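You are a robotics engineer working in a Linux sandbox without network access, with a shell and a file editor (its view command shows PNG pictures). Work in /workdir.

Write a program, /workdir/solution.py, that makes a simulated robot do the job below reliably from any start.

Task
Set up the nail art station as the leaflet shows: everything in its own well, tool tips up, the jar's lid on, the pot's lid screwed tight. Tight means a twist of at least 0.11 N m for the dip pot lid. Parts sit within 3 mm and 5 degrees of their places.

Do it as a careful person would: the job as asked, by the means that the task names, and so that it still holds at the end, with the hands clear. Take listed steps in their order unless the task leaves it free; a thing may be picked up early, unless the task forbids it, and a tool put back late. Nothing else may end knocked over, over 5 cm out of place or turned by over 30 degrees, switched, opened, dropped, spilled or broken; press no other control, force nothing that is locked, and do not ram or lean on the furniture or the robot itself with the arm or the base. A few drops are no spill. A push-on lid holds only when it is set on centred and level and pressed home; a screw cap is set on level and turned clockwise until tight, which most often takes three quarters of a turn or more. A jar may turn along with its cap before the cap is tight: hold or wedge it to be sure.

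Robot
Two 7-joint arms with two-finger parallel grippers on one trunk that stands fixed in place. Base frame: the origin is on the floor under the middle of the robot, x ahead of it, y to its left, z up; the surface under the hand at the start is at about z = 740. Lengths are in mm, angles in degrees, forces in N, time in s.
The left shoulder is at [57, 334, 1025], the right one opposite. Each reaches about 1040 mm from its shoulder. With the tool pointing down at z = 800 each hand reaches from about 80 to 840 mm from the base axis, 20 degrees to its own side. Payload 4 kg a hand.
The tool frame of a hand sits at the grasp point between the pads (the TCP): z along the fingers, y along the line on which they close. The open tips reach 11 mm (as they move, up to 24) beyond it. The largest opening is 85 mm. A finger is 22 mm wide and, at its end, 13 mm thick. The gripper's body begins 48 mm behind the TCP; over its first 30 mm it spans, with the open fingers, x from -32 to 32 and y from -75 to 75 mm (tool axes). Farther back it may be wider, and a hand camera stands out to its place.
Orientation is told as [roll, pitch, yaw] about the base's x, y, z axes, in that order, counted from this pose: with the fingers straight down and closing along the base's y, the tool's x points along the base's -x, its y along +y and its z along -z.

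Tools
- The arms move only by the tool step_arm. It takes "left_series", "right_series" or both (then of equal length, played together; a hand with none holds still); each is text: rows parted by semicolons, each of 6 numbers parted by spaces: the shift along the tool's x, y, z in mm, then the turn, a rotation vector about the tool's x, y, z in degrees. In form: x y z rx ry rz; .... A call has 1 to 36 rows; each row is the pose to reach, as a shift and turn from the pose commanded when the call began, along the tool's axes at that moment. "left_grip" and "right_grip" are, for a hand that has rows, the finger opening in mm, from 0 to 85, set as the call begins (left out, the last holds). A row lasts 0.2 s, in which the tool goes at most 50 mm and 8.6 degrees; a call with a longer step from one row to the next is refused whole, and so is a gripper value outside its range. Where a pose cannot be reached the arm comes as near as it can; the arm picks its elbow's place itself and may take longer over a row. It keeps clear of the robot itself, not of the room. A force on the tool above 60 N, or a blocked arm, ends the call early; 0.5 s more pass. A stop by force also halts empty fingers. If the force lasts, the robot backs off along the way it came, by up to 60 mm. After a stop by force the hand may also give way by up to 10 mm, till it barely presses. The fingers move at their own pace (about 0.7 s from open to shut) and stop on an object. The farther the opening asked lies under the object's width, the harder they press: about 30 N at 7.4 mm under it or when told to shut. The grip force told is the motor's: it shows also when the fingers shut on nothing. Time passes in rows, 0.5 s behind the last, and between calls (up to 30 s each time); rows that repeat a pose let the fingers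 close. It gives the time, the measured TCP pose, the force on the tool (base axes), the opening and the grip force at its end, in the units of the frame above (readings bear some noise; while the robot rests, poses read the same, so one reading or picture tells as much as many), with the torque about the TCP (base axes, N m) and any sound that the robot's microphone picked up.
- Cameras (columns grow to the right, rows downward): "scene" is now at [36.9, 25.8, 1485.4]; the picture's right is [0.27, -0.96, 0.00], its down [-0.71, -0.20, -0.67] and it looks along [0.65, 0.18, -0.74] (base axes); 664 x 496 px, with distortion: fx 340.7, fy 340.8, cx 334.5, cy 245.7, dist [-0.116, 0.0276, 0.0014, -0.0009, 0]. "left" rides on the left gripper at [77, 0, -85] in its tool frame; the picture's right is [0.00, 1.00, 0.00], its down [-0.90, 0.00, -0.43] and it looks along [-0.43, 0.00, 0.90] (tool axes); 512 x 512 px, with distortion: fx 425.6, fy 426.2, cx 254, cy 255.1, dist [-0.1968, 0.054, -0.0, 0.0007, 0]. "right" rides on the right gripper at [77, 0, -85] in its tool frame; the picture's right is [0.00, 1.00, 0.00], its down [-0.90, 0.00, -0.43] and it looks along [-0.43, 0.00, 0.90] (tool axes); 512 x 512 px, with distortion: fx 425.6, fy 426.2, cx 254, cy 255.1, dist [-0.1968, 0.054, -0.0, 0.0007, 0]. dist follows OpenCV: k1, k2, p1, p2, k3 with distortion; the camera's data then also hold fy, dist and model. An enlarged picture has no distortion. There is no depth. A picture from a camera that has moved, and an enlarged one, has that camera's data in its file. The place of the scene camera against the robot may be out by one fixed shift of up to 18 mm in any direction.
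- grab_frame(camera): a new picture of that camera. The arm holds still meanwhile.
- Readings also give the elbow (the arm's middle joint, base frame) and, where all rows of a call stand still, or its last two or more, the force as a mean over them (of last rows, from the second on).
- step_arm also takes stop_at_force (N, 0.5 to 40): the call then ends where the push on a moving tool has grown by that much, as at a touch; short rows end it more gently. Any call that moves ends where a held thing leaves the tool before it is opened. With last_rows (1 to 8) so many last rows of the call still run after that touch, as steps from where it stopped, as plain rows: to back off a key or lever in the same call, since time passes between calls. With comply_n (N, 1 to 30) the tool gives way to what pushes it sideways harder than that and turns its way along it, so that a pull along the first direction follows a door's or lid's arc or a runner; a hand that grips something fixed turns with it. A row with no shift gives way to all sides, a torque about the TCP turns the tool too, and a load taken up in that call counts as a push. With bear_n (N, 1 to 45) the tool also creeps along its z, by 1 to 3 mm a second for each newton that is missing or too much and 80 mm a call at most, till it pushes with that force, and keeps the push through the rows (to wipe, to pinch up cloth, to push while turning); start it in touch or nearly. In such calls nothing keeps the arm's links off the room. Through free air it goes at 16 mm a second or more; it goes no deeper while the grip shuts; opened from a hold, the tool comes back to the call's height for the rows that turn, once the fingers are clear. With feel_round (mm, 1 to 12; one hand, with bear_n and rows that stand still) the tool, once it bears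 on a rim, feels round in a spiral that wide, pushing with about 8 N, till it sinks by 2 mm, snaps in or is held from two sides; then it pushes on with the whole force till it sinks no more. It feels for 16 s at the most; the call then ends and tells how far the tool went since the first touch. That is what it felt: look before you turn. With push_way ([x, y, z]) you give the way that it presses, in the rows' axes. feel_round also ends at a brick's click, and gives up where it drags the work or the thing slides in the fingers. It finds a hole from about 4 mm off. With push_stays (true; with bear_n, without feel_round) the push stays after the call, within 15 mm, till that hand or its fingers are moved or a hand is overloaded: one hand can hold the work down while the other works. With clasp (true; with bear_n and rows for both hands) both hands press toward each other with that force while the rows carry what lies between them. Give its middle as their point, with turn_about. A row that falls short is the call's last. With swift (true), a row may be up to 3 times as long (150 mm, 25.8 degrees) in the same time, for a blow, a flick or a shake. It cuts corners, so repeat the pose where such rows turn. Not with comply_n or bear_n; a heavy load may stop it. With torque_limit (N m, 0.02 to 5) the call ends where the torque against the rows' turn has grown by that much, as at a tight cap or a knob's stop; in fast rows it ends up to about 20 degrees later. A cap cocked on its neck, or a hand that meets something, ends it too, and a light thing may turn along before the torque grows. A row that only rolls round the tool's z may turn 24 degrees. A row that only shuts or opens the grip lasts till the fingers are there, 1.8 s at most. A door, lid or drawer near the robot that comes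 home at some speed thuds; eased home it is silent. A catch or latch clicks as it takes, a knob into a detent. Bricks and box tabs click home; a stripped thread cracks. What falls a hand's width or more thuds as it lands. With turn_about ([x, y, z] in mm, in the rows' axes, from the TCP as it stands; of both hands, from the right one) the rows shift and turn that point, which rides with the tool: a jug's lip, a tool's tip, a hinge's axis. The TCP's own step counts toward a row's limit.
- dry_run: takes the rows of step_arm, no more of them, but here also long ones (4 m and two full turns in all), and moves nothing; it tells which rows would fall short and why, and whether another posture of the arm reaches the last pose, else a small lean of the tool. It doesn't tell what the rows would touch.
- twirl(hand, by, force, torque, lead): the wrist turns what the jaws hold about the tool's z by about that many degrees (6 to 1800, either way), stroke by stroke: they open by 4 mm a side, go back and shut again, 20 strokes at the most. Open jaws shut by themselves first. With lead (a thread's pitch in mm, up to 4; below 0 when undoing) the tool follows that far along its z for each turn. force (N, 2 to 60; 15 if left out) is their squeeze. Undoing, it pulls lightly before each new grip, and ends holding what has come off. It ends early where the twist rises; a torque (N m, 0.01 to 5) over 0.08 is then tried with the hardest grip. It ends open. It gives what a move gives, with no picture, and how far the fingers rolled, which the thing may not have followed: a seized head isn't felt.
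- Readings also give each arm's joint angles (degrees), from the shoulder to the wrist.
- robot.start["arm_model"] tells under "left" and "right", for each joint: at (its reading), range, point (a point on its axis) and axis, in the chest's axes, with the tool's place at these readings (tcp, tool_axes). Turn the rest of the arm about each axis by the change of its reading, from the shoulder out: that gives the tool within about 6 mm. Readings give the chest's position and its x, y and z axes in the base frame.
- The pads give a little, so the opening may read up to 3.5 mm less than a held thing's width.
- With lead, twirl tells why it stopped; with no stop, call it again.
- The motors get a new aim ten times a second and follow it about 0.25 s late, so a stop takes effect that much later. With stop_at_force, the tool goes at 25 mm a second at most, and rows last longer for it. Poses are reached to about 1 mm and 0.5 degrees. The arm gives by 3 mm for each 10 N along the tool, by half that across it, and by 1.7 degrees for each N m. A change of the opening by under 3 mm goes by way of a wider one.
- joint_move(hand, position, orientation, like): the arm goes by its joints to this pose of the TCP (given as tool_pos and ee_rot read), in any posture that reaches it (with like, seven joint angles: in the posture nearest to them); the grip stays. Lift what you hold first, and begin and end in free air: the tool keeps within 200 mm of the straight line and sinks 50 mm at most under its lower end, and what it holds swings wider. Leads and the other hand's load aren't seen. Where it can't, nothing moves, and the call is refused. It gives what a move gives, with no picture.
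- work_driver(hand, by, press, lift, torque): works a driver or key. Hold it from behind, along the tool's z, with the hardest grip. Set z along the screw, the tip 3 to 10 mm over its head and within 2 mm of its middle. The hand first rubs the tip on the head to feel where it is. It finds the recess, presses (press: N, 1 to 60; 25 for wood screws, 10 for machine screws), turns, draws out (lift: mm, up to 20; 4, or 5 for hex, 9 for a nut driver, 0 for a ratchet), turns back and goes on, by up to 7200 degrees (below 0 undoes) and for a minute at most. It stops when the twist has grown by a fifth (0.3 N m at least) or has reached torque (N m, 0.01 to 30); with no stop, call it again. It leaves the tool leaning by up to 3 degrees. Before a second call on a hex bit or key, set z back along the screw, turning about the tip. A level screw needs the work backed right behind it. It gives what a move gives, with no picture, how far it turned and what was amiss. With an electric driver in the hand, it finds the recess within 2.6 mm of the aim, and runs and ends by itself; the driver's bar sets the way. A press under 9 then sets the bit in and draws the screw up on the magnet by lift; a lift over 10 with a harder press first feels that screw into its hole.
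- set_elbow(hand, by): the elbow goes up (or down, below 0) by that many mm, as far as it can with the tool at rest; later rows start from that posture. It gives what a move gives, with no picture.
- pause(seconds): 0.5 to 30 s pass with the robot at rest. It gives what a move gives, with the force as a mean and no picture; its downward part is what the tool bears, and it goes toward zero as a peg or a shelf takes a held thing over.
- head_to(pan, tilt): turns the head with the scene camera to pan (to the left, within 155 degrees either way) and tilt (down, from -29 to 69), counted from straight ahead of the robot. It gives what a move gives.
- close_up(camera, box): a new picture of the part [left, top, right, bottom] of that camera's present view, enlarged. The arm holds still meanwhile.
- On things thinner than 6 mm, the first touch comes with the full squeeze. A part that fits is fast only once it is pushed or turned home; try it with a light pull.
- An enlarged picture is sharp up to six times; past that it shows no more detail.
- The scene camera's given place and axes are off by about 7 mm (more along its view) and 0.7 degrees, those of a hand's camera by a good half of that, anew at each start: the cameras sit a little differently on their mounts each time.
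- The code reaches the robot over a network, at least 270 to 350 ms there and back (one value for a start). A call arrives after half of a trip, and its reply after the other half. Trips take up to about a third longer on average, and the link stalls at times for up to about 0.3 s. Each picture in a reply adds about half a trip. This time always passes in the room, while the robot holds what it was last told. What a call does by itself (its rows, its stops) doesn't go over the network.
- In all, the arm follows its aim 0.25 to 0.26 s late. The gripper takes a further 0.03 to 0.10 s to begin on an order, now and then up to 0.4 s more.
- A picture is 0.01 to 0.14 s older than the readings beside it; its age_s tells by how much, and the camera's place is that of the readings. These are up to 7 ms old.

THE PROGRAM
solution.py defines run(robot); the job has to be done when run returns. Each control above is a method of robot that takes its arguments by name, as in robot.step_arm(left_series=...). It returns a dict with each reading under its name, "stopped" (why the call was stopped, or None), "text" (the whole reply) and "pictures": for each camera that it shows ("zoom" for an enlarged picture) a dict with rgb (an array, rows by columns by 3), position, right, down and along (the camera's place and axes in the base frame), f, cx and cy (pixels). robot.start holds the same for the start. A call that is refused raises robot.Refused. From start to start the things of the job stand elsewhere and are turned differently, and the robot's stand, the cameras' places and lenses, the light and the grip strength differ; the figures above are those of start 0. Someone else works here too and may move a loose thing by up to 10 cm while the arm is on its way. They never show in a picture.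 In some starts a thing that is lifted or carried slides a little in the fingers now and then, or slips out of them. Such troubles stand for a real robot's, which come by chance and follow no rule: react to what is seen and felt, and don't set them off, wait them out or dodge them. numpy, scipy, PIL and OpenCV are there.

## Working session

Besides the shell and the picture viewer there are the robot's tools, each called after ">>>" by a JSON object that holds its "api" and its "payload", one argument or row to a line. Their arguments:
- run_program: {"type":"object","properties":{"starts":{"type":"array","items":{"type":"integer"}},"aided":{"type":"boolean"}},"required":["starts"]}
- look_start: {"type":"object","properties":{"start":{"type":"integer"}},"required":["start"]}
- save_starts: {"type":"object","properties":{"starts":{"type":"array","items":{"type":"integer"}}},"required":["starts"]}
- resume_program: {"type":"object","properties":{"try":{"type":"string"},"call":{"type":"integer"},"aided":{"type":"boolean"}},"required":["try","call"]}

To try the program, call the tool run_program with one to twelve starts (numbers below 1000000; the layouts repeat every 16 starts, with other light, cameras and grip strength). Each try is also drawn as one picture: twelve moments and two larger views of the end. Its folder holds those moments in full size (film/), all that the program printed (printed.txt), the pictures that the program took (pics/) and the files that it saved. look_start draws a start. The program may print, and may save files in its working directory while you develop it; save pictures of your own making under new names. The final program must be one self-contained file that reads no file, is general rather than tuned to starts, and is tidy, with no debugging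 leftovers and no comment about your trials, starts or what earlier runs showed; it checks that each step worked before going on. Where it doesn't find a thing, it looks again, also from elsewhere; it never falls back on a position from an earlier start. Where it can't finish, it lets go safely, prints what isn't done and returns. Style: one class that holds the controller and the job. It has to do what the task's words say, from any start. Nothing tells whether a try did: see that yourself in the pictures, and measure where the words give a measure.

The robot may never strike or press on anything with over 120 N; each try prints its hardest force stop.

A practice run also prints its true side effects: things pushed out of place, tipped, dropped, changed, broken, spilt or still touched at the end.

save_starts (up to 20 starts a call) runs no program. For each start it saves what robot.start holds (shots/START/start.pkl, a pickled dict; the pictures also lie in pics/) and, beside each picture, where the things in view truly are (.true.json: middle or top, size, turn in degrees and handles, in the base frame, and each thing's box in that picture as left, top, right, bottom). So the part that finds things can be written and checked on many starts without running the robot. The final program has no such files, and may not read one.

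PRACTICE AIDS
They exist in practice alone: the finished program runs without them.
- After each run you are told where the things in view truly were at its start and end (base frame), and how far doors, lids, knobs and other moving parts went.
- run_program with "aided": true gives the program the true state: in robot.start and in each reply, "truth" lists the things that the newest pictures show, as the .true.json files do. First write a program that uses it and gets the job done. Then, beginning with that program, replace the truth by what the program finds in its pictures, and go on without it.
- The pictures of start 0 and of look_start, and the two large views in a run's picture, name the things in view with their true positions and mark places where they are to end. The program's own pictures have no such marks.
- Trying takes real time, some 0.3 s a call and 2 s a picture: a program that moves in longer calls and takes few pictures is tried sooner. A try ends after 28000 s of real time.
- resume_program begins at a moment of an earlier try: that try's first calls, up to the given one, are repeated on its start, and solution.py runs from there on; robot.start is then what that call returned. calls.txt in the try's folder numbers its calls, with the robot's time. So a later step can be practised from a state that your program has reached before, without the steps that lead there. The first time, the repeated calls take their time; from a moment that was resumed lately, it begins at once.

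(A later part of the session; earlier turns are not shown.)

```bash
cd /workdir/dev; sed -n 480,1020p p5_robot.py
```

```text
                continue
            model, blockers = self.models[other], self.blockers(other)
            fit = refine_level([view], model, pose, blockers, reach=7)
            if fit.score < 0.25 and shown_share(view, model, pose, blockers) > 0.6:
                fit = self.find([view], other, around(apply(pose, model.solids[0].middle), 170))
            if fit.score > SEEN + 0.1:
                self.places[other] = fit.pose

    def read_turn(self, view, name):
        """Finds which way the saucer's dots or the open pot's labels face."""
        marked = name == "saucer" or name == "pot" and "pot lid" not in self.seated
        if marked and tilt_of(self.places[name]) < 3:
            by = (dots_turn if name == "saucer" else slit_turn)(view, self.places[name])
            if by is None:
                raise Setback("it cannot be seen which way it faces")
            self.places[name] = self.places[name] @ turn(z=by)

    def sight_load(self, hand, view):
        """Finds how a part sits in the fingers, which it may have slid in; tells by how much it has swung."""
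        name, inside, width = self.held[hand]
        model, tool, blockers = self.models[name], self.tool(hand), self.blockers(name)
        pads = shift(z=fingertip(width) - 10)

        def fit_from(first, spread, reach):
            return refine([view], model, lambda u: tool @ pads @ step(first + u) @ inv(pads) @ inside,
                          spread, reach, blockers)

        give = 0.3 if name in TOOLS else 3.0        # the pads clamp a tool all along their length
        fit = fit_from(np.zeros(6), [0.8, 0.5, 0.8, 0.3, max(give / 2, 0.3), 1], 2.0)
        slides = [(out, 0) for out in (0, 5, 10, 15)]
        if name not in TOOLS:
            slides += [(2, 9), (2, -9)]
        for enough in (1.0, 0.5):
            if fit.support < enough:
                slid = surest(fit_from(np.array([0, 0, out, 0, swing, 0]), [give, 0.5, 3, 0.3, give * 1.6, 1], 3.0)
                              for out, swing in slides)
                fit = slid if slid.support > fit.support + 0.12 else fit
            slides = product((0, 7, 14, 21, 28), (0,) if name in TOOLS else range(-40, 41, 10))
        if fit.support > 0.35:
            spin = foot_turn(view, fit.pose) if name in SQUARE_BOTTLES else 0.0     # closing fingers may spin one
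            self.held[hand] = name, inv(tool) @ fit.pose @ turn(z=spin), width
        return angle_between(inside[:3, 2], self.held[hand][1][:3, 2])

    # ------------------------------------------------------------------------------ planning

    def cost_of(self, hand, pose, width, points, clear=3.0):
        """How awkward and cramped a pose near the desk is, and the way up from it."""
        shoulder = self.shoulders[hand]
        cost = strain(shoulder, pose) + 0.3 * strain(shoulder, shift(z=85) @ pose)
        if cost == np.inf:
            return cost
        room = gap(hand_bodies(width), pose, points)
        return cost + 3 * max(14 - room, 0) if room > clear else np.inf

    def drawn_back(self, pose, grasp, width):
        """A grasp on a part at this pose, drawn back to keep the fingertips off what is under it, and by how much."""
        tips = apply(pose @ grasp, np.vstack([pad.corners for pad in hand_bodies(width)[:2]]))
        room = min(tips[:, 2].min() - self.desk, gap(ORGANISER.solids, self.organiser, tips))
        back = max(1.5 - room, 0) / abs((pose @ grasp)[2, 2])
        return grasp @ shift(z=-back), back

    def settings(self, hand, name, grasp, target, points, known=None):
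        """The cheapest way to set a part down with this grasp: its cost, and the part's turn."""
        known = {} if known is None else known
        options = []
        for by in range(0, 360, self.models[name].period or 15):
            pose = target @ turn(z=by) @ grasp
            key = (hand, *np.round(pose[:3].ravel(), 2))
            if key not in known:
                known[key] = self.cost_of(hand, pose, self.models[name].width + 10, points, clear=1.0)
            options.append((known[key], by))
        return min(options)

    def pickings(self, name, pose, anyhow=False):
        """The ways to pick a part up at this pose, the cheapest first; with anyhow, those that only free it."""
        model, points, ways = self.models[name], self.obstacles(name), []
        if anyhow:
            grips = list(product(range(-135, 136, 15), model.holds))
        else:
            grips = [(lean, model.holds[0] if abs(lean) > STEEP else None) for lean in range(-165, 166, 15)
                     if abs(lean) > STEEP or name not in TOOLS or tilt_of(pose) < 80]
        for yaw, (lean, hold) in product(range(0, 360, 90 if model.square else 15), grips):
            ideal, width = grasp_on(name, yaw, lean, hold), hold[1] if hold else model.width
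            slant, roll = 180 - tilt_of(pose @ ideal), abs((pose @ ideal)[2, 1])
            if slant > 52 or roll > (0.72 if model.square or anyhow else 0.14) or (hold and abs(lean) < 45):
                continue
            grasp, back = self.drawn_back(pose, ideal, width)
            goal = pose @ grasp
            for hand in SIDES:
                if back > 6.5 or strain(self.shoulders[hand], lookout(goal)) == np.inf:
                    continue
                cost, more = min((self.cost_of(hand, goal, width + more, points, more / 7) + extra, more)
                                 for more, extra in ((20, 0), (8, 30), (5, 60)))
                change = vector_of(inv(self.tool(hand)) @ goal)
                cost += slant * (2 if hold else 1) + back + norm(change[3:]) / 40 + norm(change[:3]) / 150
                cost += 40 * sum(norm(vector_of(inv(snag) @ goal)) < 12 for snag in self.snags)
                passed = bool(hold) and not anyhow
                if passed:
                    cost += strain(self.shoulders[hand], self.meeting(hand, inv(grasp)))
                if cost < np.inf:
                    ways.append(SimpleNamespace(hand=hand, lean=lean, ideal=ideal, grasp=grasp, back=back, cost=cost,
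                                                width=width, opening=width + more, passed=passed, direct=False))
        return sorted(ways, key=lambda way: way.cost)

    def plan(self, name, pose, slack=45.0):
        """The best way to take a part from this pose to its place without setting it down, or None.

        Picking it up that way may cost more than the easiest way by slack.
        """
        if name not in TOOLS and tilt_of(pose) > 3:
            return None
        target, points, known, best = self.target(name), self.obstacles(name), {}, None
        ways = self.pickings(name, pose)
        for way in [way for way in ways if way.cost < ways[0].cost + slack]:
            if best and way.cost > best.cost:
                break
            if way.passed:
                way.cost += self.settings(OTHER[way.hand], name, grasp_on(name, 0), target, points, known)[0]
            elif name in LIDS and (way.lean or way.back):
                continue
            else:
                way.cost += self.settings(way.hand, name, way.grasp, target, points, known)[0]
            if way.cost < (best.cost if best else np.inf):
                best, way.direct = way, True
        return best

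    def choose(self, name):
        """How to pick a part up: for its place if that can be done, and else to set it down somewhere better."""
        pose = self.places[name]
        slack = np.inf if name in self.relayed else 45.0
        way = self.plan(name, pose, slack)
        ways = [way] if way else self.pickings(name, pose) or self.pickings(name, pose, anyhow=True)
        if not ways:
            self.lose(name, pose)
            self.mirages.append((name, pose))
            raise Setback("no hand can get hold of it")
        return ways[0]

    def free_spots(self, name, upright):
        """Spots with room for a part, well apart, and the roomiest near the middle first.

        An upright part may also stand on the flat stretch of the organiser round the tools' holes.
        """
        model, levels, points, rated = self.models[name], [self.shelf], self.obstacles(), []
        needed = max(model.radius + 18, 0 if upright else model.height / 2 + 12)
        if upright:
            levels.append(apply(self.organiser, [(60, 40, TOP), (100, 40, TOP)]))
        for spots in levels:
            above = points[points[:, 2] > spots[:, 2].max(initial=0) + 2]
            room = cKDTree(above[:, :2]).query(spots[:, :2])[0] - needed
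            rated += [(4 * min(spare, 30) - norm(spot[:2] - [440, 0]), spot)
                      for spot, spare in zip(spots, room) if spare > 0]
        chosen = []
        for _, spot in sorted(rated, key=lambda pair: -pair[0]):
            if len(chosen) < 40 and all(norm(spot - other) > 25 for other in chosen):
                chosen.append(spot)
        return chosen

    def restings(self, hand):
        """Poses on the desk in which a hand can leave what it holds: upright if it may, and a tool on its side."""
        name, inside, width = self.held[hand]
        model, points = self.models[name], self.obstacles()
        tilts = {lean: tilt_of(hand_pose([0, 0, 0], 0, lean) @ inside) for lean in range(-70, STEEP + 6)}
        for wanted in (90,) if name in TOOLS else (0, 90, 180) if model.height > 40 else (0, 180):
            lean = min(tilts, key=lambda lean: abs(tilts[lean] - wanted))
            if abs(tilts[lean] - wanted) > (25 if name in TOOLS else 6):
                continue
            for spot in self.free_spots(name, wanted == 0):
                options = []
                for yaw in range(0, 360, 30):
                    pose = hand_pose([0, 0, 0], yaw, lean) @ inside
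                    pose = levelled(pose) if abs(tilts[lean] - wanted) < 6 else pose
                    x, y, _ = apply(pose, [0, 0, model.height / 2])
                    pose = shift(*(spot - [x, y, apply(pose, model.corners)[:, 2].min()])) @ pose
                    options.append((self.cost_of(hand, pose @ inv(inside), width + 20, points, clear=1.0), pose))
                options.sort(key=lambda option: option[0])
                yield from (pose for cost, pose in options[:3 if model.square or wanted else 1] if cost < 70)

    # ------------------------------------------------------------------------------ handling

    def pick(self, name):
        """Finds a part, grips it, and tells how."""
        if name not in self.places:
            self.seek(name)
        model, way = self.models[name], self.choose(name)
        self.snags.append(self.places[name] @ way.grasp)
        self.reach_out(way.hand, lookout(self.snags[-1]), way.opening)
        view = self.look(way.hand)
        self.sight(view, name)
        self.sight_neighbours(view, name)
        self.read_turn(view, name)
        self.snags.pop()
        way = self.choose(name)
        hand, goal = way.hand, self.places[name] @ way.grasp
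        self.snags.append(goal)
        clear = shift(z=apply(inv(way.grasp), model.corners)[:, 2].min() - fingertip(way.width) - 14)
        self.reach_out(hand, lookout(goal), way.opening)
        self.settle(hand, goal @ clear, within=2.0)
        if self.sight(self.look(hand), name) > 5:
            raise Setback("it was moved")
        goal = self.places[name] @ self.drawn_back(self.places[name], way.ideal, way.width)[0]
        self.settle(hand, goal @ clear, within=1.5)
        pose = self.places[name]
        self.lose(name, pose)       # if the grip fails, it has to be looked for anew
        if self.feel(hand, goal, force=5, pace=5) and norm((self.tool(hand) - goal)[:3, 3]) > 2.5:
            raise Setback("the fingers met something on their way")
        fit = refine_level([self.look(hand)], model, pose, self.blockers(name), reach=2.5)
        if fit.support < 0.35:
            raise Setback("it is not between the fingers")
        self.close(hand, name, fit.pose, way.width)
        self.snags.pop()
        return way

    def close(self, hand, name, pose, width):
        """Shuts the fingers on a part at this pose; they centre it between them."""
        self.grip(hand, 0)
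        if not -4.5 < self.width(hand) - width < 3:
            raise Setback("the fingers did not close on it properly")
        inside = inv(self.tool(hand)) @ pose
        gripped = apply(inside, [0, 0, apply(inv(inside), [0, 0, fingertip(width) - 8])[2]])
        aligned = turn(*np.degrees(np.cross(inside[:3, 2], inside[:3, 2] * [1, 0, 1])))
        inside = shift(*gripped * [1, 0, 1]) @ aligned @ shift(*-gripped) @ inside
        self.held[hand] = name, inside, self.width(hand)
        self.places.pop(name, None)

    def release(self, hand):
        """Opens the fingers as far as there is room, and draws them back."""
        self.places[self.held[hand][0]] = self.load(hand)
        name, _, width = self.held.pop(hand)
        points = self.obstacles(name)
        more = next((by for by in (24, 17) if gap(hand_bodies(width + by), self.tool(hand), points) > 4), 10)
        self.grip(hand, width + more)
        self.withdraw(hand)

    def withdraw(self, hand):
        self.move(hand, lookout(self.tool(hand)), pace=25)

    def set_down(self, hand, pose):
        """Sets a held part down on the desk."""
        self.reach_out(hand, shift(z=25) @ pose @ inv(self.held[hand][1]))
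        self.sight_load(hand, self.look(hand))
        goal = pose @ inv(self.held[hand][1])
        self.settle(hand, shift(z=20) @ goal, within=3.0)
        touched = (self.feel(hand, shift(z=5) @ goal, force=3, pace=5)
                   or self.feel(hand, shift(z=-12) @ goal, force=2.5, pace=1))
        if not touched and self.held[hand][0] not in TOOLS:     # a tool swings in the fingers before it bears
            self.shelf = self.shelf[norm(self.shelf - pose[:3, 3], axis=1) > 80]
            raise Setback("there is nothing under it")
        self.release(hand)

    def put_aside(self, hand):
        """Sets a held part down on a free spot, from which it can go on to its place if there is one."""
        name, poses = self.held[hand][0], list(islice(self.restings(hand), 90))
        if not poses:
            raise Setback("there is no room to set it down")
        pose = next((pose for pose in poses if self.plan(name, pose)), poses[0])
        self.set_down(hand, pose)
        self.relayed.add(name)
        self.places[name] = pose
        if abs(wrap(tilt_of(pose), 90)) > 6:
            self.lose(name, pose)

    def let_go(self, hand):
        """Lowers a held part onto whatever is under it and leaves it there."""
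        name = self.held[hand][0]
        drop = apply(self.load(hand), self.models[name].corners)[:, 2].min() - self.desk + 10
        touched = self.feel(hand, shift(z=-drop) @ self.tool(hand), force=3, pace=4)
        if not touched and not (norm(self.ground - self.load(hand)[:3, 3], axis=1) < 40).any():
            raise Setback("there is nothing under it")
        self.release(hand)
        self.lose(name, self.places[name])

    def meeting(self, giver, inside, most=90):
        """The pose in which a hand holds a part out to the other; both lean alike, this one by so much at most."""
        side, way, lean = SIDES[giver], np.sign(inside[0, 2]), (180 - tilt_of(inside)) / 2
        return hand_pose([450, 70 * side, self.desk + 225], 90 * side * way, -min(lean, most) * way)

    def hand_over(self, giver):
        """Passes a part that is held round its waist to the other hand, which takes it by its upper end.

        The two hands close at right angles, so that between them they centre it both ways.
        """
        name, inside, _ = self.held[giver]
        taker, model = OTHER[giver], self.models[name]
        self.reach_out(giver, self.meeting(giver, inside, most=46))
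        self.settle(giver, self.meeting(giver, inside), within=3.0)
        self.sight_load(giver, self.look(giver))
        pose = self.load(giver)
        across = bearing(np.cross(self.tool(giver)[:3, 1], pose[:3, 2]) @ pose[:3, :3])
        goal = min((pose @ grasp_on(name, across + yaw) for yaw in (90, -90)),
                   key=lambda goal: strain(self.shoulders[taker], goal))
        self.travel(taker, goal @ shift(z=model.tips - model.height - 50), grip=min(model.width + 26, 72))
        self.settle(taker, goal @ shift(z=model.tips - model.height - 10), within=1.5)
        if self.feel(taker, goal, force=5, pace=5):
            raise Setback("the hands met")
        self.settle(taker, goal, within=0.9)
        self.close(taker, name, self.load(giver), model.width)
        del self.held[giver]
        self.grip(giver, girth(model) + 24)
        self.move(giver, self.tool(giver) @ shift(z=-80), pace=25)
        self.park(giver)
        return taker

    def follow(self, organiser):
        """Takes note of the organiser's new pose; what stands in it has gone along."""
        for name in self.seated & set(self.places):
            self.places[name] = organiser @ inv(self.organiser) @ self.places[name]
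        self.organiser = organiser

    def line_up(self, hand, rim):
        """Holds a part over its place and looks at both; gives the part's pose in that place."""
        name = self.held[hand][0]
        for _ in range(3):
            cost, by = self.settings(hand, name, inv(self.held[hand][1]), self.target(name), self.obstacles())
            if cost == np.inf:
                raise Setback("it cannot be set in its place as it is held")
            over = shift(z=rim + (65 if name in LIDS else 45)) @ self.target(name) @ turn(z=by)
            self.reach_out(hand, over @ inv(self.held[hand][1]))
            view = self.look(hand)
            if self.sight_load(hand, view) > 5:
                raise Setback("it has swung in the fingers")
            try:
                self.follow(self.sight_organiser(view))
            except Setback:
                self.resurvey()
                continue
            if norm((self.target(name) - self.load(hand))[:2, 3]) < 12:
                if name in LIDS:
                    self.sight_vessel(view, LIDS[name][0])
                return self.target(name) @ turn(z=by)
        raise Setback("it could not be lined up with its place")

    def sight_vessel(self, view, name):
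        """Finds just where the jar or the pot stands under its lid."""
        fit = polish([view], self.models[name], self.places[name], self.blockers(name), 2.5, rise=0.5)
        if fit.support < 0.4:
            self.lose(name, self.places[name])
            raise Setback(f"the {name} was not seen")
        self.places[name] = fit.pose

    def lower(self, hand, place, rim, seat):
        """Lowers a held part gently until it touches; tells how far over its place it is then."""
        goal = place @ inv(self.held[hand][1])
        if self.load(hand)[2, 3] - place[2, 3] > rim + 12:
            self.settle(hand, shift(z=rim + 30) @ goal, within=4.0)
            if self.feel(hand, shift(z=rim + 3) @ goal, force=4, pace=5):
                return self.load(hand)[2, 3] - place[2, 3]
        self.settle(hand, shift(z=rim + 3) @ goal, within=0.7)
        heights = [rim + 2]
        while heights[-1] > seat - 4:
            heights.append(heights[-1] - (3.5 if seat + 5 < heights[-1] < rim - 3 else 0.8))
        start = shift(z=goal[2, 3] - self.tool(hand)[2, 3]) @ self.tool(hand)
        self.play(hand, [shift(z=height) @ start for height in heights], stop_at_force=2.5)
        return self.load(hand)[2, 3] - place[2, 3]

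    def insert(self, hand, rim, seat=0.0):
        """Finds a held part's way in: over its place, it rests at seat when it is in, and at rim if not."""
        for reach, count in ((0, 2), (1.2, 4), (2.2, 7), (1.2, 4)):
            place = self.line_up(hand, rim)
            for index in range(count + 1):
                nudge = apply(turn(z=360 * index / count), [reach * (index > 0), 0, 0])
                height = self.lower(hand, shift(*nudge) @ place, rim, seat)
                if height < (rim + seat) / 2:
                    return height
                if height > rim + 2:
                    name, _, width = self.held[hand]        # it touched early, so it has slid in the fingers
                    slid = inv(self.tool(hand)) @ shift(z=rim - height) @ self.load(hand)
                    self.held[hand] = name, slid, width
        raise Setback("it did not go in")

    def press(self, hand, force):
        """Pushes a held part down until it bears with this force."""
        self.feel(hand, shift(z=-20) @ self.tool(hand), force=force, pace=1.2)

    def screw(self, hand):
        """Sets the pot's lid on its thread and turns it until the twist is well over what counts as tight."""
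        self.insert(hand, rim=8.4, seat=4.6)
        self.play(hand, [self.tool(hand)] * 5, bear_n=6)
        self.places["pot lid"] = self.load(hand)
        del self.held[hand]
        stopped = self.call("twirl", hand=hand, by=1000, force=30, torque=TIGHT, lead=PITCH)
        rolled = self.readings["fingers rolled"]
        tight = "torque asked for" in (stopped or "") and rolled > 250
        if tight:
            self.models["pot"] = CLOSED_POT
            self.seated.add("pot lid")
            del self.places["pot lid"]
        else:
            self.call("twirl", hand=hand, by=-min(rolled + 90, 720), force=40, lead=-PITCH)
        self.grip(hand, self.models["pot lid"].width + 22)
        self.withdraw(hand)
        if not tight:
            raise Setback("it did not screw down tight")

    # ------------------------------------------------------------------------------- the job

    def in_place(self, views, name):
        """Whether the pictures show a part in its place, however it is turned."""
        model, target = self.models[name], self.target(name)
        yaw, blockers = bearing((inv(target) @ self.places[name])[:, 0]), self.blockers(name)
        if name in TOOLS:
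            fit = refine_leaning(views, model, target @ turn(z=yaw), blockers)
        else:
            fit = surest(refine_level(views, model, target @ turn(z=yaw + by), blockers, reach=3, rise=0.5)
                         for by in ((0, -6, 6) if model.square else (0,)))
        if fit.support > 0.4 and norm(apply(inv(target) @ fit.pose, [0, 0, 25])[:2]) < 3:
            self.places[name] = fit.pose
            return True
        return False

    def askew(self, name, pose):
        """By how much a part at this pose is turned from how the leaflet shows it."""
        period = self.models[name].period
        return wrap(bearing((inv(self.target(name)) @ pose)[:, 0]), period) if period else 0.0

    def check(self, hand, name):
        """Looks whether a part sits in its place."""
        view = self.look(hand)
        self.follow(self.sight_organiser(view))
        if not self.in_place([view], name):
            self.seated.discard(name)
            raise Setback(f"the {name} does not sit in its place")
        self.seated.add(name)
        self.read_turn(view, name)
        if name == "flat brush":
            pose = self.places[name]
            tip = self.look_closely(hand, view, apply(pose, BRISTLES.solids[0].middle))
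            self.places[name] = pose @ turn(z=bristles_turn(tip, pose))

    def inspect(self):
        """Looks the whole station over from several sides, and takes note of what does not sit in its place."""
        middle = apply(self.organiser, [0, 0, TOP])
        hand, views = "left" if middle[1] > 0 else "right", []
        for view in self.views_round(hand, middle, ((-100, 310, 130), (0, 320, 110), (100, 310, 130), (180, 330, 60))):
            try:
                view.pose = self.organiser @ inv(self.sight_organiser(view)) @ view.pose
            except Setback:
                self.resurvey()
                raise
            views.append(view)
        if not views:
            raise Setback("the station cannot be looked over")
        for name in PARTS:
            shown = name in self.seated and name in self.places and not (name == "jar" and "jar lid" in self.seated)
            if shown and not self.in_place(views, name) and not any(self.in_place([view], name) for view in views):
                self.lose(name, self.places[name])

    def true_up(self, name):
        """Turns a part in its well so that it faces as in the leaflet."""
        hand = self.pick(name).hand
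        turned = self.load(hand) @ turn(z=-self.askew(name, self.load(hand)))
        self.move(hand, turned @ inv(self.held[hand][1]))
        self.release(hand)
        self.check(hand, name)

    def put_away(self, name):
        """Takes a part from where it is to its place."""
        way = self.pick(name)
        hand = way.hand
        if way.passed and (way.direct or name not in TOOLS):
            hand = self.hand_over(hand)
        if not way.direct:
            self.put_aside(hand)
            return
        if name == "pot lid":
            self.screw(hand)
            self.check(hand, "pot")
            return
        height = self.insert(hand, 7 if name in LIDS else WELLS[name][3])
        if name == "jar lid" or height > 2:
            self.press(hand, 20 if name == "jar lid" else 9)
        self.release(hand)
        self.check(hand, name)

    def recover(self):
        """Frees the hands after a setback: what they hold is set down, and they go up."""
        for hand in list(self.held):
            if self.slipped(hand):
                self.lose(self.held[hand][0], self.load(hand))
                del self.held[hand]
        together = norm((self.tool("left") - self.tool("right"))[:3, 3]) < 150
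        for hand in SIDES:
            if hand not in self.held and (together or self.tool(hand)[2, 3] < self.desk + 120):
                self.grip(hand, self.width(hand) + 12)
                self.withdraw(hand)
        for hand in list(self.held):
            with suppress(Setback):
                self.put_aside(hand)
            if hand in self.held:
                self.let_go(hand)
        for hand in filter(self.twisted, SIDES):
            self.park(hand)

    def attempt(self, action, *arguments):
        """Tries a step once, with free hands; tells whether it worked."""
        try:
            self.recover()
            action(*arguments)
            return True
        except (Setback, ArithmeticError, LookupError, ValueError) as setback:
            print(f"Could not {action.__name__.replace('_', ' ')}", *(f"({what})" for what in arguments), "-", setback)
            return False

    def undone(self):
        """The parts that are not yet as the leaflet shows them, in its order."""
        return [name for name in PARTS if name not in self.seated or name in self.places
                and abs(self.askew(name, self.places[name])) > (4.5 if name in SQUARE_BOTTLES else 2.5)]

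    def work(self):
        """Puts the parts away in the leaflet's order, until a last look finds nothing that can be bettered."""
        tries, inspected = dict.fromkeys([*PARTS, "inspection"], 0), False
        while True:
            ready = [name for name in self.undone()
                     if tries[name] < TRIES and (name not in LIDS or LIDS[name][0] in self.seated)]
            if ready:
                tries[ready[0]] += 1
                in_well = ready[0] in self.seated and ready[0] not in SQUARE_BOTTLES     # a well hides a bottle's turn
                self.attempt(self.true_up if in_well else self.put_away, ready[0])
                inspected = False
            elif inspected or tries["inspection"] == TRIES:
                return
            else:
                tries["inspection"] += 1
                inspected = self.attempt(self.inspect)

    def run(self):
        """Does the job, takes the hands clear, and tells what is left undone."""
        if any(self.attempt(self.get_ready) for _ in range(3)):
            self.work()
        for hand in SIDES:
            any(self.attempt(self.park, hand) for _ in range(3))
        undone = self.undone()
        print(f"Not done: {', '.join(undone)}." if undone else "The station is set up.")


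def run(robot):
    Station(robot).run()
```

```bash
cd /workdir/dev; cat p4_hand.py tail.py; cat res.py; ls ../runs | tail -20; ls ../runs/024_start199/pics; ls ../shots
```

```text
# ---------------------------------------------------------------------------- hands and arms

SIDES = {"left": 1, "right": -1}
OTHER = {"left": "right", "right": "left"}
DOWN = np.diag([-1.0, 1.0, -1.0, 1.0])
MOUNT = shift(77, 0, -85) @ turn(y=-25.5) @ turn(z=90)      # a hand camera's pose by the drawing
UPPER_ARM, FOREARM, WRIST = 421.0, 314.0, 310.0
STEEP = 60      # the most that a hand leans when it sets a part down upright


def hand_pose(point, yaw, lean=0.0):
    """Fingers down, or leaning so that they point away from the camera's side."""
    return shift(*point) @ turn(z=yaw) @ turn(y=-lean) @ DOWN


def fingertip(width):
    """How far the fingertips reach beyond the grasp point at this opening."""
    return np.sqrt(57.5 ** 2 - (width / 2 - 5.5) ** 2) - 33


@lru_cache(maxsize=None)
def grasp_on(name, yaw, lean=0, hold=None):
    """A hand's pose in a part's frame: on its upper end, or across it at a hold (a height and its width)."""
    model, slant = PARTS[name], np.radians(abs(lean))
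    if hold:
        return hand_pose([0, 0, hold[0]], yaw, lean) @ shift(z=8 - fingertip(hold[1]))
    height = max(model.tips + 8, 2.5 + 8 * np.cos(slant) + 11 * np.sin(slant))
    return hand_pose([0, 0, height], yaw, lean) @ shift(z=8 - fingertip(model.width))


@lru_cache
def hand_solids(width):
    """The hand's bodies at this opening; the four of the fingers come first."""
    tip, half = fingertip(width), width / 2
    pad = (11, [(half, tip), (half + 9, tip), (half + 14, tip - 12), (half + 14, tip - 38), (half, tip - 38)])
    links = (19, [(half + 1, tip - 40), (half + 17, tip - 28), (half + 32, tip - 50), (66, -72), (8, -80)])
    fingers = [solid(None, [(x, side * y, z) for x in (-depth, depth) for y, z in profile])
               for depth, profile in (pad, links) for side in (-1, 1)]
    return [*fingers, solid(None, rectangle(-48, 32, 45), rectangle(-78, 38, 68), rectangle(-100, 40, 68)),
            solid(None, rectangle(-68, 32, 48, (64, 0)), rectangle(-130, 36, 48, (68, 0))),
            solid(None, ring(-100, 50)[::5], ring(-WRIST - 45, 50)[::5])]


def hand_bodies(width):
    return hand_solids(int(np.clip(round(width), 0, 85)))


def lookout(pose):
    """The pose from which a hand looks at what it is about to grip, or has let go of."""
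    return pose @ shift(z=-100)


def posture(shoulder, pose):
    """For an arm with its elbow up: how far it is stretched, and its wrist's bend and roll.

    The roll runs from 0 to 360 between the last joint's stops.
    """
    span = apply(pose, [0, 0, -WRIST]) - shoulder
    stretch = norm(span)
    along = span / stretch
    rising = UP - along * along[2]
    near = (UPPER_ARM ** 2 - FOREARM ** 2 + stretch ** 2) / (2 * stretch)
    forearm = span - near * along - np.sqrt(max(UPPER_ARM ** 2 - near ** 2, 0)) * rising / norm(rising)
    pivot = np.cross(forearm, pose[:3, 2]) @ pose[:3, :3]
    return stretch, angle_between(forearm, pose[:3, 2]), np.degrees(np.arctan2(-pivot[0], pivot[1])) % 360


def strain(shoulder, pose):
    """How awkward a pose is for an arm: infinite where it is out of reach."""
    stretch, bend, roll = posture(shoulder, pose)
    from_trunk = norm(apply(pose, [0, 0, -WRIST])[:2])
    if not (280 < stretch < 715 and 12 < bend < 108 and 25 < roll < 335 and from_trunk > 250):
        return np.inf
    return (8 * ((roll - 180) / 120) ** 2 + max(stretch - 680, 0) / 4 + max(330 - stretch, 0) / 4
            + max(25 - bend, 0))


def drawn_in(shoulder, pose):
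    """A pose with the fingers down that is near this one, and no harder to reach."""
    spot = min(apply(pose, [[0, 0, 0], [0, 0, -WRIST]]), key=lambda spot: norm((spot - shoulder)[:2]))
    return hand_pose([*spot[:2], pose[2, 3]], attitude_of(pose)[0])


def attitude_of(pose):
    """A hand's yaw, pitch and roll, counted from fingers down."""
    return Rotation.from_matrix((pose @ DOWN)[:3, :3]).as_euler("ZYX", degrees=True)


def between(start, end, count, extra=0.0):
    """So many poses on the way from start to end, with an extra turn about the vertical."""
    first = attitude_of(start)
    change = wrap(attitude_of(end) - first) + [extra, 0, 0]
    poses = []
    for share in np.arange(1, count + 1) / count:
        pose = shift(*(start[:3, 3] + share * (end[:3, 3] - start[:3, 3])))
        pose[:3, :3] = Rotation.from_euler("ZYX", first + share * change, degrees=True).as_matrix()
        poses.append(pose @ DOWN)
    return poses


def line(start, end, pace=40.0, extra=0.0):
    """The rows from start to end, none longer than pace."""
    swing = norm(wrap(attitude_of(end) - attitude_of(start)) + [extra, 0, 0])
    count = max(norm(end[:3, 3] - start[:3, 3]) / pace, swing / 7.5, 1)
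    return between(start, end, int(np.ceil(count - 1e-6)), extra)




# ---- development only
import time, pickle, traceback, os
NAMES={'wipes jar':'jar','dip pot':'pot','wipes jar lid':'jar lid','dip pot lid':'pot lid','mixing saucer':'saucer','cocoa polish bottle':'cocoa','jade polish bottle':'jade','ivory polish bottle':'ivory','amber polish bottle':'amber','flat brush':'flat brush','striping brush':'striping brush','marbling tool':'marbling tool','desk organiser':'organiser'}
def _f(v):
    if isinstance(v,np.ndarray) and v.shape==(4,4): return str(np.round(v[:3,3],1).tolist())+'@%.1f'%bearing(v[:,0] if v[2,2]>.7 else v[:,2])+('' if v[2,2]>.9999 else '/%.1f'%np.degrees(np.arccos(np.clip(v[2,2],-1,1))))
    if isinstance(v,np.ndarray): return str(np.round(v,1).tolist())
    if isinstance(v,(float,np.floating)): return '%.2f'%v
    return str(v)
class Spy:
    def __init__(s,robot): s._r=robot; s.start=robot.start; s.Refused=robot.Refused; s.n=0; s.truth={}; s.on=None
    def __getattr__(s,k):
        f=getattr(s._r,k)
        def g(**a):
            s.n+=1; r=f(**a)
            for t in r.get('truth') or []:
                if t['name'] in NAMES: s.truth[NAMES[t['name']]]=t
            if s.on: s.on(k,a,r)
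            return r
        return g
class Dev(Station):
    limit=8
    def __init__(s,robot):
        s.out=open('trace.txt','w'); s.t0=time.time(); s.snaps=[]
        super().__init__(Spy(robot)); s.robot.on=s.on; s.moves=[]
    def on(s,k,a,r):
        if k in('grab_frame','close_up'): return
        h=a.get('hand') or ('left' if 'left_series' in a else 'right')
        o={x:y for x,y in a.items() if 'series' not in x}
        n=len(a.get(h+'_series','').split(';'))
        s.moves.append((s.robot.n,k,h,a,{x:y for x,y in r.items() if x not in('truth','pictures')}))
        s.out.write('   . %d t%.0f %s %s n%d %s -> %s %s w%.1f F%s M%s j%s %s\n'%(s.robot.n,r.get('t',0),k[:4],h[0],n,o or '',r[h+'_tool_pos'],r[h+'_ee_rot'],r[h+'_width'],r[h+'_contact_force'],r[h+'_moment'],np.round(r[h+'_joint angles']).astype(int).tolist(),(r.get('stopped') or '')[:110]))
        if k=='twirl': s.note('twirl',r.get('fingers rolled'),r['stopped'])
        for x in r:
            if 'sound' in x or 'heard' in x: s.note('SOUND',x,r[x])
    def note(s,*w,**k):
        s.out.write('%d t%.0f r%.0f '%(s.robot.n,s.readings.get('t',0),time.time()-s.t0)+' '.join([_f(x) for x in w]+['%s=%s'%(a,_f(b)) for a,b in k.items()])+'\n'); s.out.flush()
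        if w and w[0]=='SETBACK':
            s.sb=getattr(s,'sb',0)+1
            if s.sb<5 and 'dropped' not in w: print(s.robot.n,*[x[:70] for x in w[1:-1]])
            if s.sb>s.limit: raise RuntimeError('too many')
    def err(s,name,pose):
        t=s.robot.truth.get(name)
        if not t or pose is None: return ''
        m=ORGANISER if name=='organiser' else PARTS[name]
        return 'err'+_f(apply(pose,[0,0,t['size'][2]/2])-t['centre'])+' true@%s/%s'%(t['yaw'],t['tilt'])
    def snap(s,views):
        s.snaps.append(dict(n=s.robot.n,views=[dict(pose=v.pose,blockers=[(b.corners,p,m) for b,p,m in v.blockers]) for v in views],state=pickle.dumps({k:v for k,v in vars(s).items() if k in('readings','mounts','scene_error','desk','organiser','leaflets','rest','ground','places','held','models','seated','mirages','last_seen')}),truth=dict(s.robot.truth)))
    def look(s,hand):
        v=super().look(hand); s.snap([v]); return v
    def look_closely(s,*a):
        v=super().look_closely(*a); s.snap([v]); return v
    def check(s,hand,name):
        super().check(hand,name)
        if name=='flat brush': s.note('spin',s.askew(name,s.places[name]),'true',wrap(s.robot.truth.get(name,{'yaw':np.nan})['yaw']-bearing(s.organiser[:,0]),180))
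    def survey(s):
        v=super().survey(); s.snap(v); return v
    def calibrate(s,hand):
        super().calibrate(hand); s.note('mount',hand,vector_of(inv(MOUNT)@s.mounts[hand]),s.organiser,s.err('organiser',s.organiser))
    def find_leaflets(s,v):
        super().find_leaflets(v); s.note('leaflets',*s.leaflets)
    def find(s,views,name,*a,**k):
        f=super().find(views,name,*a,**k); s.note('find',name,f.score,f.support,f.pose,s.err(name,f.pose)); return f
    def search_round(s,name,spot):
        r=super().search_round(name,spot); p=s.places.get(name); s.note('round',name,spot,r,p,s.err(name,p) or [s.robot.truth.get(name,{}).get(k) for k in('centre','tilt')]); return r
    def attempt(s,action,*a):
        try:
            s.recover(); action(*a); return True
        except (Setback, ArithmeticError, LookupError, ValueError) as e:
            s.note('SETBACK',*a,str(e) if isinstance(e,Setback) else 'BUG '+repr(e),'@'+'<'.join(f.name for f in traceback.extract_tb(e.__traceback__)[:0:-1])); return False
    def lower(s,hand,*a):
        h=super().lower(hand,*a); s.note('lower',s.held[hand][0],h,(s.load(hand)-a[0])[:2,3]); return h
    def in_place(s,views,name):
        r=super().in_place(views,name); p=s.places[name]; s.note('in place',name,r,refine_level(views,s.models[name],p,s.blockers(name),reach=2).support,(p-s.target(name))[:2,3],s.askew(name,p),s.err(name,p)); return r
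    def close(s,hand,name,*a):
        super().close(hand,name,*a); s.note('closed',name,s.width(hand),s.err(name,s.load(hand)))
    def sight(s,views,name):
        d=super().sight(views,name); s.note('sight',name,d,s.places[name],s.err(name,s.places[name])); return d
    def sight_load(s,hand,view):
        a=s.held[hand][1]; r=super().sight_load(hand,view); n=s.held[hand][0]
        s.note('load',n,vector_of(s.held[hand][1])[:3]-a[:3,3],vector_of(s.held[hand][1]@inv(a))[3:],s.err(n,s.load(hand))); return r
    def choose(s,name):
        w=super().choose(name); s.note('choose',name,w.hand,attitude_of(s.places[name]@w.grasp),cost=w.cost,lean=w.lean,back=w.back,more=w.opening-w.width,direct=w.direct); return w
    def follow(s,o):
        s.note('organiser',vector_of(inv(s.organiser)@o)); super().follow(o)
def run(robot):
    d=Dev(robot)
    try: d.run()
    except Exception: print(traceback.format_exc()[-300:] if 'too many' not in traceback.format_exc() else 'too many')
    d.out.close(); pickle.dump(d.snaps,open('snaps.pkl','wb')); pickle.dump(d.moves,open('moves.pkl','wb'))
# res.py RUN : setbacks and odd things in a run
import sys,glob,re,collections
for d in sorted(glob.glob('/workdir/runs/%s_start*'%sys.argv[1]),key=lambda d:int(d.split('start')[1])):
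    L=[l.rstrip() for l in open(d+'/trace.txt') if not l.startswith('   .')]
    print(d.split('/')[-1],L[-1].split()[:3])
    k=0
    for l in L:
        m=re.match(r'(\d+) \S+ \S+ (.*)',l)
        if not m: continue
        n,b=m.groups(); odd=False
        if b.startswith(('SETBACK','round','SOUND','DROP')): odd=True
        if b.startswith('load'):
            v=[abs(float(x)) for x in re.findall(r'-?\d+\.\d+',b.split('true')[0])]
            odd=max(v)>3.5
        if b.startswith('sight'): odd=float(re.findall(r' (\d+\.\d+) ',b)[0])>8
        if b.startswith('organiser'): odd=max(abs(float(x)) for x in re.findall(r'-?\d+\.\d+',b))>3
        if b.startswith('in place'): odd='False' in b or float(re.findall(r'(?:True|False) (\d\.\d+)',b)[0])<0.5
        if odd:
            k+=1
            if k<int(sys.argv[2]) if len(sys.argv)>2 else k<9: print('  ',n,b[:150])
022_start7
022_start88
023_start11
023_start24
023_start4
023_start40
023_start6
023_start9
024_start192
024_start193
024_start194
024_start195
024_start196
024_start197
024_start198
024_start199
024_start200
024_start202
024_start204
024_start206
000_left.json
000_left.png
000_right.json
000_right.png
000_scene.json
000_scene.png
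006_zoom.json
006_zoom.png
007_zoom.json
007_zoom.png
008_zoom.json
008_zoom.png
011_zoom.json
011_zoom.png
012_zoom.json
012_zoom.png
013_zoom.json
013_zoom.png
015_zoom.json
015_zoom.png
016_zoom.json
016_zoom.png
018_zoom.json
018_zoom.png
0
1
10
11
12
13
14
15
199
2
3
300
301
302
303
304
305
306
307
308
309
310
311
312
313
314
315
316
317
318
4
5
6
7
8
9
```

View /workdir/runs/024_start199/pics/007_zoom.png

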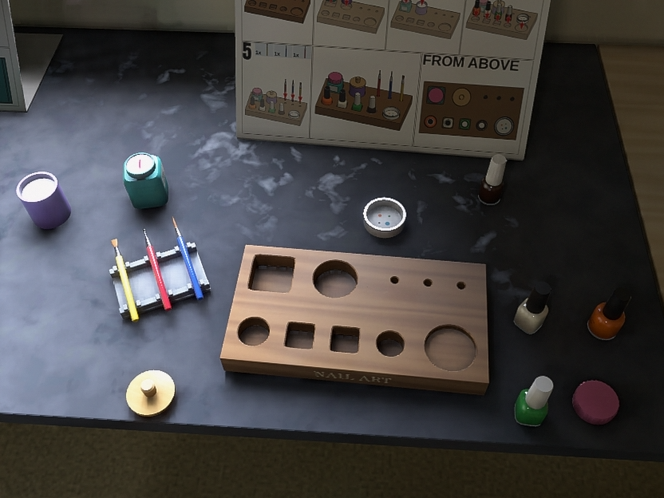

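>>> {"api": "save_starts", "payload": {
  "starts": [400,401,402,403,404,405,406,407,408,409,410,411,412,413,414,415,416,417,418,419]
}}

```text
shots/400: start.pkl, pics/000_scene.true.json, pics/000_right.true.json, pics/000_left.true.json
shots/401: start.pkl, pics/000_scene.true.json, pics/000_right.true.json, pics/000_left.true.json
shots/402: start.pkl, pics/000_scene.true.json, pics/000_right.true.json, pics/000_left.true.json
shots/403: start.pkl, pics/000_scene.true.json, pics/000_right.true.json, pics/000_left.true.json
shots/404: start.pkl, pics/000_scene.true.json, pics/000_right.true.json, pics/000_left.true.json
shots/405: start.pkl, pics/000_scene.true.json, pics/000_right.true.json, pics/000_left.true.json
shots/406: start.pkl, pics/000_scene.true.json, pics/000_right.true.json, pics/000_left.true.json
shots/407: start.pkl, pics/000_scene.true.json, pics/000_right.true.json, pics/000_left.true.json
shots/408: start.pkl, pics/000_scene.true.json, pics/000_right.true.json, pics/000_left.true.json
shots/409: start.pkl, pics/000_scene.true.json, pics/000_right.true.json, pics/000_left.true.json
shots/410: start.pkl, pics/000_scene.true.json, pics/000_right.true.json, pics/000_left.true.json
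shots/411: start.pkl, pics/000_scene.true.json, pics/000_right.true.json, pics/000_left.true.json
shots/412: start.pkl, pics/000_scene.true.json, pics/000_right.true.json, pics/000_left.true.json
shots/413: start.pkl, pics/000_scene.true.json, pics/000_right.true.json, pics/000_left.true.json
shots/414: start.pkl, pics/000_scene.true.json, pics/000_right.true.json, pics/000_left.true.json
shots/415: start.pkl, pics/000_scene.true.json, pics/000_right.true.json, pics/000_left.true.json
shots/416: start.pkl, pics/000_scene.true.json, pics/000_right.true.json, pics/000_left.true.json
shots/417: start.pkl, pics/000_scene.true.json, pics/000_right.true.json, pics/000_left.true.json
shots/418: start.pkl, pics/000_scene.true.json, pics/000_right.true.json, pics/000_left.true.json
shots/419: start.pkl, pics/000_scene.true.json, pics/000_right.true.json, pics/000_left.true.json
```

>>> {"api": "save_starts", "payload": {
  "starts": [420,421,422,423,424,425,426,427,428,429,430,431,432,433,434,435,436,437,438,439]
}}

```text
shots/420: start.pkl, pics/000_scene.true.json, pics/000_right.true.json, pics/000_left.true.json
shots/421: start.pkl, pics/000_scene.true.json, pics/000_right.true.json, pics/000_left.true.json
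shots/422: start.pkl, pics/000_scene.true.json, pics/000_right.true.json, pics/000_left.true.json
shots/423: start.pkl, pics/000_scene.true.json, pics/000_right.true.json, pics/000_left.true.json
shots/424: start.pkl, pics/000_scene.true.json, pics/000_right.true.json, pics/000_left.true.json
shots/425: start.pkl, pics/000_scene.true.json, pics/000_right.true.json, pics/000_left.true.json
shots/426: start.pkl, pics/000_scene.true.json, pics/000_right.true.json, pics/000_left.true.json
shots/427: start.pkl, pics/000_scene.true.json, pics/000_right.true.json, pics/000_left.true.json
shots/428: start.pkl, pics/000_scene.true.json, pics/000_right.true.json, pics/000_left.true.json
shots/429: start.pkl, pics/000_scene.true.json, pics/000_right.true.json, pics/000_left.true.json
shots/430: start.pkl, pics/000_scene.true.json, pics/000_right.true.json, pics/000_left.true.json
shots/431: start.pkl, pics/000_scene.true.json, pics/000_right.true.json, pics/000_left.true.json
shots/432: start.pkl, pics/000_scene.true.json, pics/000_right.true.json, pics/000_left.true.json
shots/433: start.pkl, pics/000_scene.true.json, pics/000_right.true.json, pics/000_left.true.json
shots/434: start.pkl, pics/000_scene.true.json, pics/000_right.true.json, pics/000_left.true.json
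shots/435: start.pkl, pics/000_scene.true.json, pics/000_right.true.json, pics/000_left.true.json
shots/436: start.pkl, pics/000_scene.true.json, pics/000_right.true.json, pics/000_left.true.json
shots/437: start.pkl, pics/000_scene.true.json, pics/000_right.true.json, pics/000_left.true.json
shots/438: start.pkl, pics/000_scene.true.json, pics/000_right.true.json, pics/000_left.true.json
shots/439: start.pkl, pics/000_scene.true.json, pics/000_right.true.json, pics/000_left.true.json
```

>>> {"api": "save_starts", "payload": {
  "starts": [440,441,442,443,444,445,446,447,448,449,450,451,452,453,454,455,456,457,458,459]
}}

```text
shots/440: start.pkl, pics/000_scene.true.json, pics/000_right.true.json, pics/000_left.true.json
shots/441: start.pkl, pics/000_scene.true.json, pics/000_right.true.json, pics/000_left.true.json
shots/442: start.pkl, pics/000_scene.true.json, pics/000_right.true.json, pics/000_left.true.json
shots/443: start.pkl, pics/000_scene.true.json, pics/000_right.true.json, pics/000_left.true.json
shots/444: start.pkl, pics/000_scene.true.json, pics/000_right.true.json, pics/000_left.true.json
shots/445: start.pkl, pics/000_scene.true.json, pics/000_right.true.json, pics/000_left.true.json
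shots/446: start.pkl, pics/000_scene.true.json, pics/000_right.true.json, pics/000_left.true.json
shots/447: start.pkl, pics/000_scene.true.json, pics/000_right.true.json, pics/000_left.true.json
shots/448: start.pkl, pics/000_scene.true.json, pics/000_right.true.json, pics/000_left.true.json
shots/449: start.pkl, pics/000_scene.true.json, pics/000_right.true.json, pics/000_left.true.json
shots/450: start.pkl, pics/000_scene.true.json, pics/000_right.true.json, pics/000_left.true.json
shots/451: start.pkl, pics/000_scene.true.json, pics/000_right.true.json, pics/000_left.true.json
shots/452: start.pkl, pics/000_scene.true.json, pics/000_right.true.json, pics/000_left.true.json
shots/453: start.pkl, pics/000_scene.true.json, pics/000_right.true.json, pics/000_left.true.json
shots/454: start.pkl, pics/000_scene.true.json, pics/000_right.true.json, pics/000_left.true.json
shots/455: start.pkl, pics/000_scene.true.json, pics/000_right.true.json, pics/000_left.true.json
shots/456: start.pkl, pics/000_scene.true.json, pics/000_right.true.json, pics/000_left.true.json
shots/457: start.pkl, pics/000_scene.true.json, pics/000_right.true.json, pics/000_left.true.json
shots/458: start.pkl, pics/000_scene.true.json, pics/000_right.true.json, pics/000_left.true.json
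shots/459: start.pkl, pics/000_scene.true.json, pics/000_right.true.json, pics/000_left.true.json
```

>>> {"api": "save_starts", "payload": {
  "starts": [460,461,462,463,464,465,466,467,468,469,470,471,472,473,474,475,476,477,478,479]
}}

```text
shots/460: start.pkl, pics/000_scene.true.json, pics/000_right.true.json, pics/000_left.true.json
shots/461: start.pkl, pics/000_scene.true.json, pics/000_right.true.json, pics/000_left.true.json
shots/462: start.pkl, pics/000_scene.true.json, pics/000_right.true.json, pics/000_left.true.json
shots/463: start.pkl, pics/000_scene.true.json, pics/000_right.true.json, pics/000_left.true.json
shots/464: start.pkl, pics/000_scene.true.json, pics/000_right.true.json, pics/000_left.true.json
shots/465: start.pkl, pics/000_scene.true.json, pics/000_right.true.json, pics/000_left.true.json
shots/466: start.pkl, pics/000_scene.true.json, pics/000_right.true.json, pics/000_left.true.json
shots/467: start.pkl, pics/000_scene.true.json, pics/000_right.true.json, pics/000_left.true.json
shots/468: start.pkl, pics/000_scene.true.json, pics/000_right.true.json, pics/000_left.true.json
shots/469: start.pkl, pics/000_scene.true.json, pics/000_right.true.json, pics/000_left.true.json
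shots/470: start.pkl, pics/000_scene.true.json, pics/000_right.true.json, pics/000_left.true.json
shots/471: start.pkl, pics/000_scene.true.json, pics/000_right.true.json, pics/000_left.true.json
shots/472: start.pkl, pics/000_scene.true.json, pics/000_right.true.json, pics/000_left.true.json
shots/473: start.pkl, pics/000_scene.true.json, pics/000_right.true.json, pics/000_left.true.json
shots/474: start.pkl, pics/000_scene.true.json, pics/000_right.true.json, pics/000_left.true.json
shots/475: start.pkl, pics/000_scene.true.json, pics/000_right.true.json, pics/000_left.true.json
shots/476: start.pkl, pics/000_scene.true.json, pics/000_right.true.json, pics/000_left.true.json
shots/477: start.pkl, pics/000_scene.true.json, pics/000_right.true.json, pics/000_left.true.json
shots/478: start.pkl, pics/000_scene.true.json, pics/000_right.true.json, pics/000_left.true.json
shots/479: start.pkl, pics/000_scene.true.json, pics/000_right.true.json, pics/000_left.true.json
```

>>> {"api": "save_starts", "payload": {
  "starts": [480,481,482,483,484,485,486,487,488,489,490,491,492,493,494,495,496,497,498,499]
}}

```text
shots/480: start.pkl, pics/000_scene.true.json, pics/000_right.true.json, pics/000_left.true.json
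shots/481: start.pkl, pics/000_scene.true.json, pics/000_right.true.json, pics/000_left.true.json
shots/482: start.pkl, pics/000_scene.true.json, pics/000_right.true.json, pics/000_left.true.json
shots/483: start.pkl, pics/000_scene.true.json, pics/000_right.true.json, pics/000_left.true.json
shots/484: start.pkl, pics/000_scene.true.json, pics/000_right.true.json, pics/000_left.true.json
shots/485: start.pkl, pics/000_scene.true.json, pics/000_right.true.json, pics/000_left.true.json
shots/486: start.pkl, pics/000_scene.true.json, pics/000_right.true.json, pics/000_left.true.json
shots/487: start.pkl, pics/000_scene.true.json, pics/000_right.true.json, pics/000_left.true.json
shots/488: start.pkl, pics/000_scene.true.json, pics/000_right.true.json, pics/000_left.true.json
shots/489: start.pkl, pics/000_scene.true.json, pics/000_right.true.json, pics/000_left.true.json
shots/490: start.pkl, pics/000_scene.true.json, pics/000_right.true.json, pics/000_left.true.json
shots/491: start.pkl, pics/000_scene.true.json, pics/000_right.true.json, pics/000_left.true.json
shots/492: start.pkl, pics/000_scene.true.json, pics/000_right.true.json, pics/000_left.true.json
shots/493: start.pkl, pics/000_scene.true.json, pics/000_right.true.json, pics/000_left.true.json
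shots/494: start.pkl, pics/000_scene.true.json, pics/000_right.true.json, pics/000_left.true.json
shots/495: start.pkl, pics/000_scene.true.json, pics/000_right.true.json, pics/000_left.true.json
shots/496: start.pkl, pics/000_scene.true.json, pics/000_right.true.json, pics/000_left.true.json
shots/497: start.pkl, pics/000_scene.true.json, pics/000_right.true.json, pics/000_left.true.json
shots/498: start.pkl, pics/000_scene.true.json, pics/000_right.true.json, pics/000_left.true.json
shots/499: start.pkl, pics/000_scene.true.json, pics/000_right.true.json, pics/000_left.true.json
```

>>> {"api": "save_starts", "payload": {
  "starts": [500,501,502,503,504,505,506,507,508,509,510,511,512,513,514,515,516,517,518,519]
}}

```text
shots/500: start.pkl, pics/000_scene.true.json, pics/000_right.true.json, pics/000_left.true.json
shots/501: start.pkl, pics/000_scene.true.json, pics/000_right.true.json, pics/000_left.true.json
shots/502: start.pkl, pics/000_scene.true.json, pics/000_right.true.json, pics/000_left.true.json
shots/503: start.pkl, pics/000_scene.true.json, pics/000_right.true.json, pics/000_left.true.json
shots/504: start.pkl, pics/000_scene.true.json, pics/000_right.true.json, pics/000_left.true.json
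shots/505: start.pkl, pics/000_scene.true.json, pics/000_right.true.json, pics/000_left.true.json
shots/506: start.pkl, pics/000_scene.true.json, pics/000_right.true.json, pics/000_left.true.json
shots/507: start.pkl, pics/000_scene.true.json, pics/000_right.true.json, pics/000_left.true.json
shots/508: start.pkl, pics/000_scene.true.json, pics/000_right.true.json, pics/000_left.true.json
shots/509: start.pkl, pics/000_scene.true.json, pics/000_right.true.json, pics/000_left.true.json
shots/510: start.pkl, pics/000_scene.true.json, pics/000_right.true.json, pics/000_left.true.json
shots/511: start.pkl, pics/000_scene.true.json, pics/000_right.true.json, pics/000_left.true.json
shots/512: start.pkl, pics/000_scene.true.json, pics/000_right.true.json, pics/000_left.true.json
shots/513: start.pkl, pics/000_scene.true.json, pics/000_right.true.json, pics/000_left.true.json
shots/514: start.pkl, pics/000_scene.true.json, pics/000_right.true.json, pics/000_left.true.json
shots/515: start.pkl, pics/000_scene.true.json, pics/000_right.true.json, pics/000_left.true.json
shots/516: start.pkl, pics/000_scene.true.json, pics/000_right.true.json, pics/000_left.true.json
shots/517: start.pkl, pics/000_scene.true.json, pics/000_right.true.json, pics/000_left.true.json
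shots/518: start.pkl, pics/000_scene.true.json, pics/000_right.true.json, pics/000_left.true.json
shots/519: start.pkl, pics/000_scene.true.json, pics/000_right.true.json, pics/000_left.true.json
```

>>> {"api": "save_starts", "payload": {
  "starts": [520,521,522,523,524,525,526,527,528,529,530,531,532,533,534,535,536,537,538,539]
}}

```text
shots/520: start.pkl, pics/000_scene.true.json, pics/000_right.true.json, pics/000_left.true.json
shots/521: start.pkl, pics/000_scene.true.json, pics/000_right.true.json, pics/000_left.true.json
shots/522: start.pkl, pics/000_scene.true.json, pics/000_right.true.json, pics/000_left.true.json
shots/523: start.pkl, pics/000_scene.true.json, pics/000_right.true.json, pics/000_left.true.json
shots/524: start.pkl, pics/000_scene.true.json, pics/000_right.true.json, pics/000_left.true.json
shots/525: start.pkl, pics/000_scene.true.json, pics/000_right.true.json, pics/000_left.true.json
shots/526: start.pkl, pics/000_scene.true.json, pics/000_right.true.json, pics/000_left.true.json
shots/527: start.pkl, pics/000_scene.true.json, pics/000_right.true.json, pics/000_left.true.json
shots/528: start.pkl, pics/000_scene.true.json, pics/000_right.true.json, pics/000_left.true.json
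shots/529: start.pkl, pics/000_scene.true.json, pics/000_right.true.json, pics/000_left.true.json
shots/530: start.pkl, pics/000_scene.true.json, pics/000_right.true.json, pics/000_left.true.json
shots/531: start.pkl, pics/000_scene.true.json, pics/000_right.true.json, pics/000_left.true.json
shots/532: start.pkl, pics/000_scene.true.json, pics/000_right.true.json, pics/000_left.true.json
shots/533: start.pkl, pics/000_scene.true.json, pics/000_right.true.json, pics/000_left.true.json
shots/534: start.pkl, pics/000_scene.true.json, pics/000_right.true.json, pics/000_left.true.json
shots/535: start.pkl, pics/000_scene.true.json, pics/000_right.true.json, pics/000_left.true.json
shots/536: start.pkl, pics/000_scene.true.json, pics/000_right.true.json, pics/000_left.true.json
shots/537: start.pkl, pics/000_scene.true.json, pics/000_right.true.json, pics/000_left.true.json
shots/538: start.pkl, pics/000_scene.true.json, pics/000_right.true.json, pics/000_left.true.json
shots/539: start.pkl, pics/000_scene.true.json, pics/000_right.true.json, pics/000_left.true.json
```

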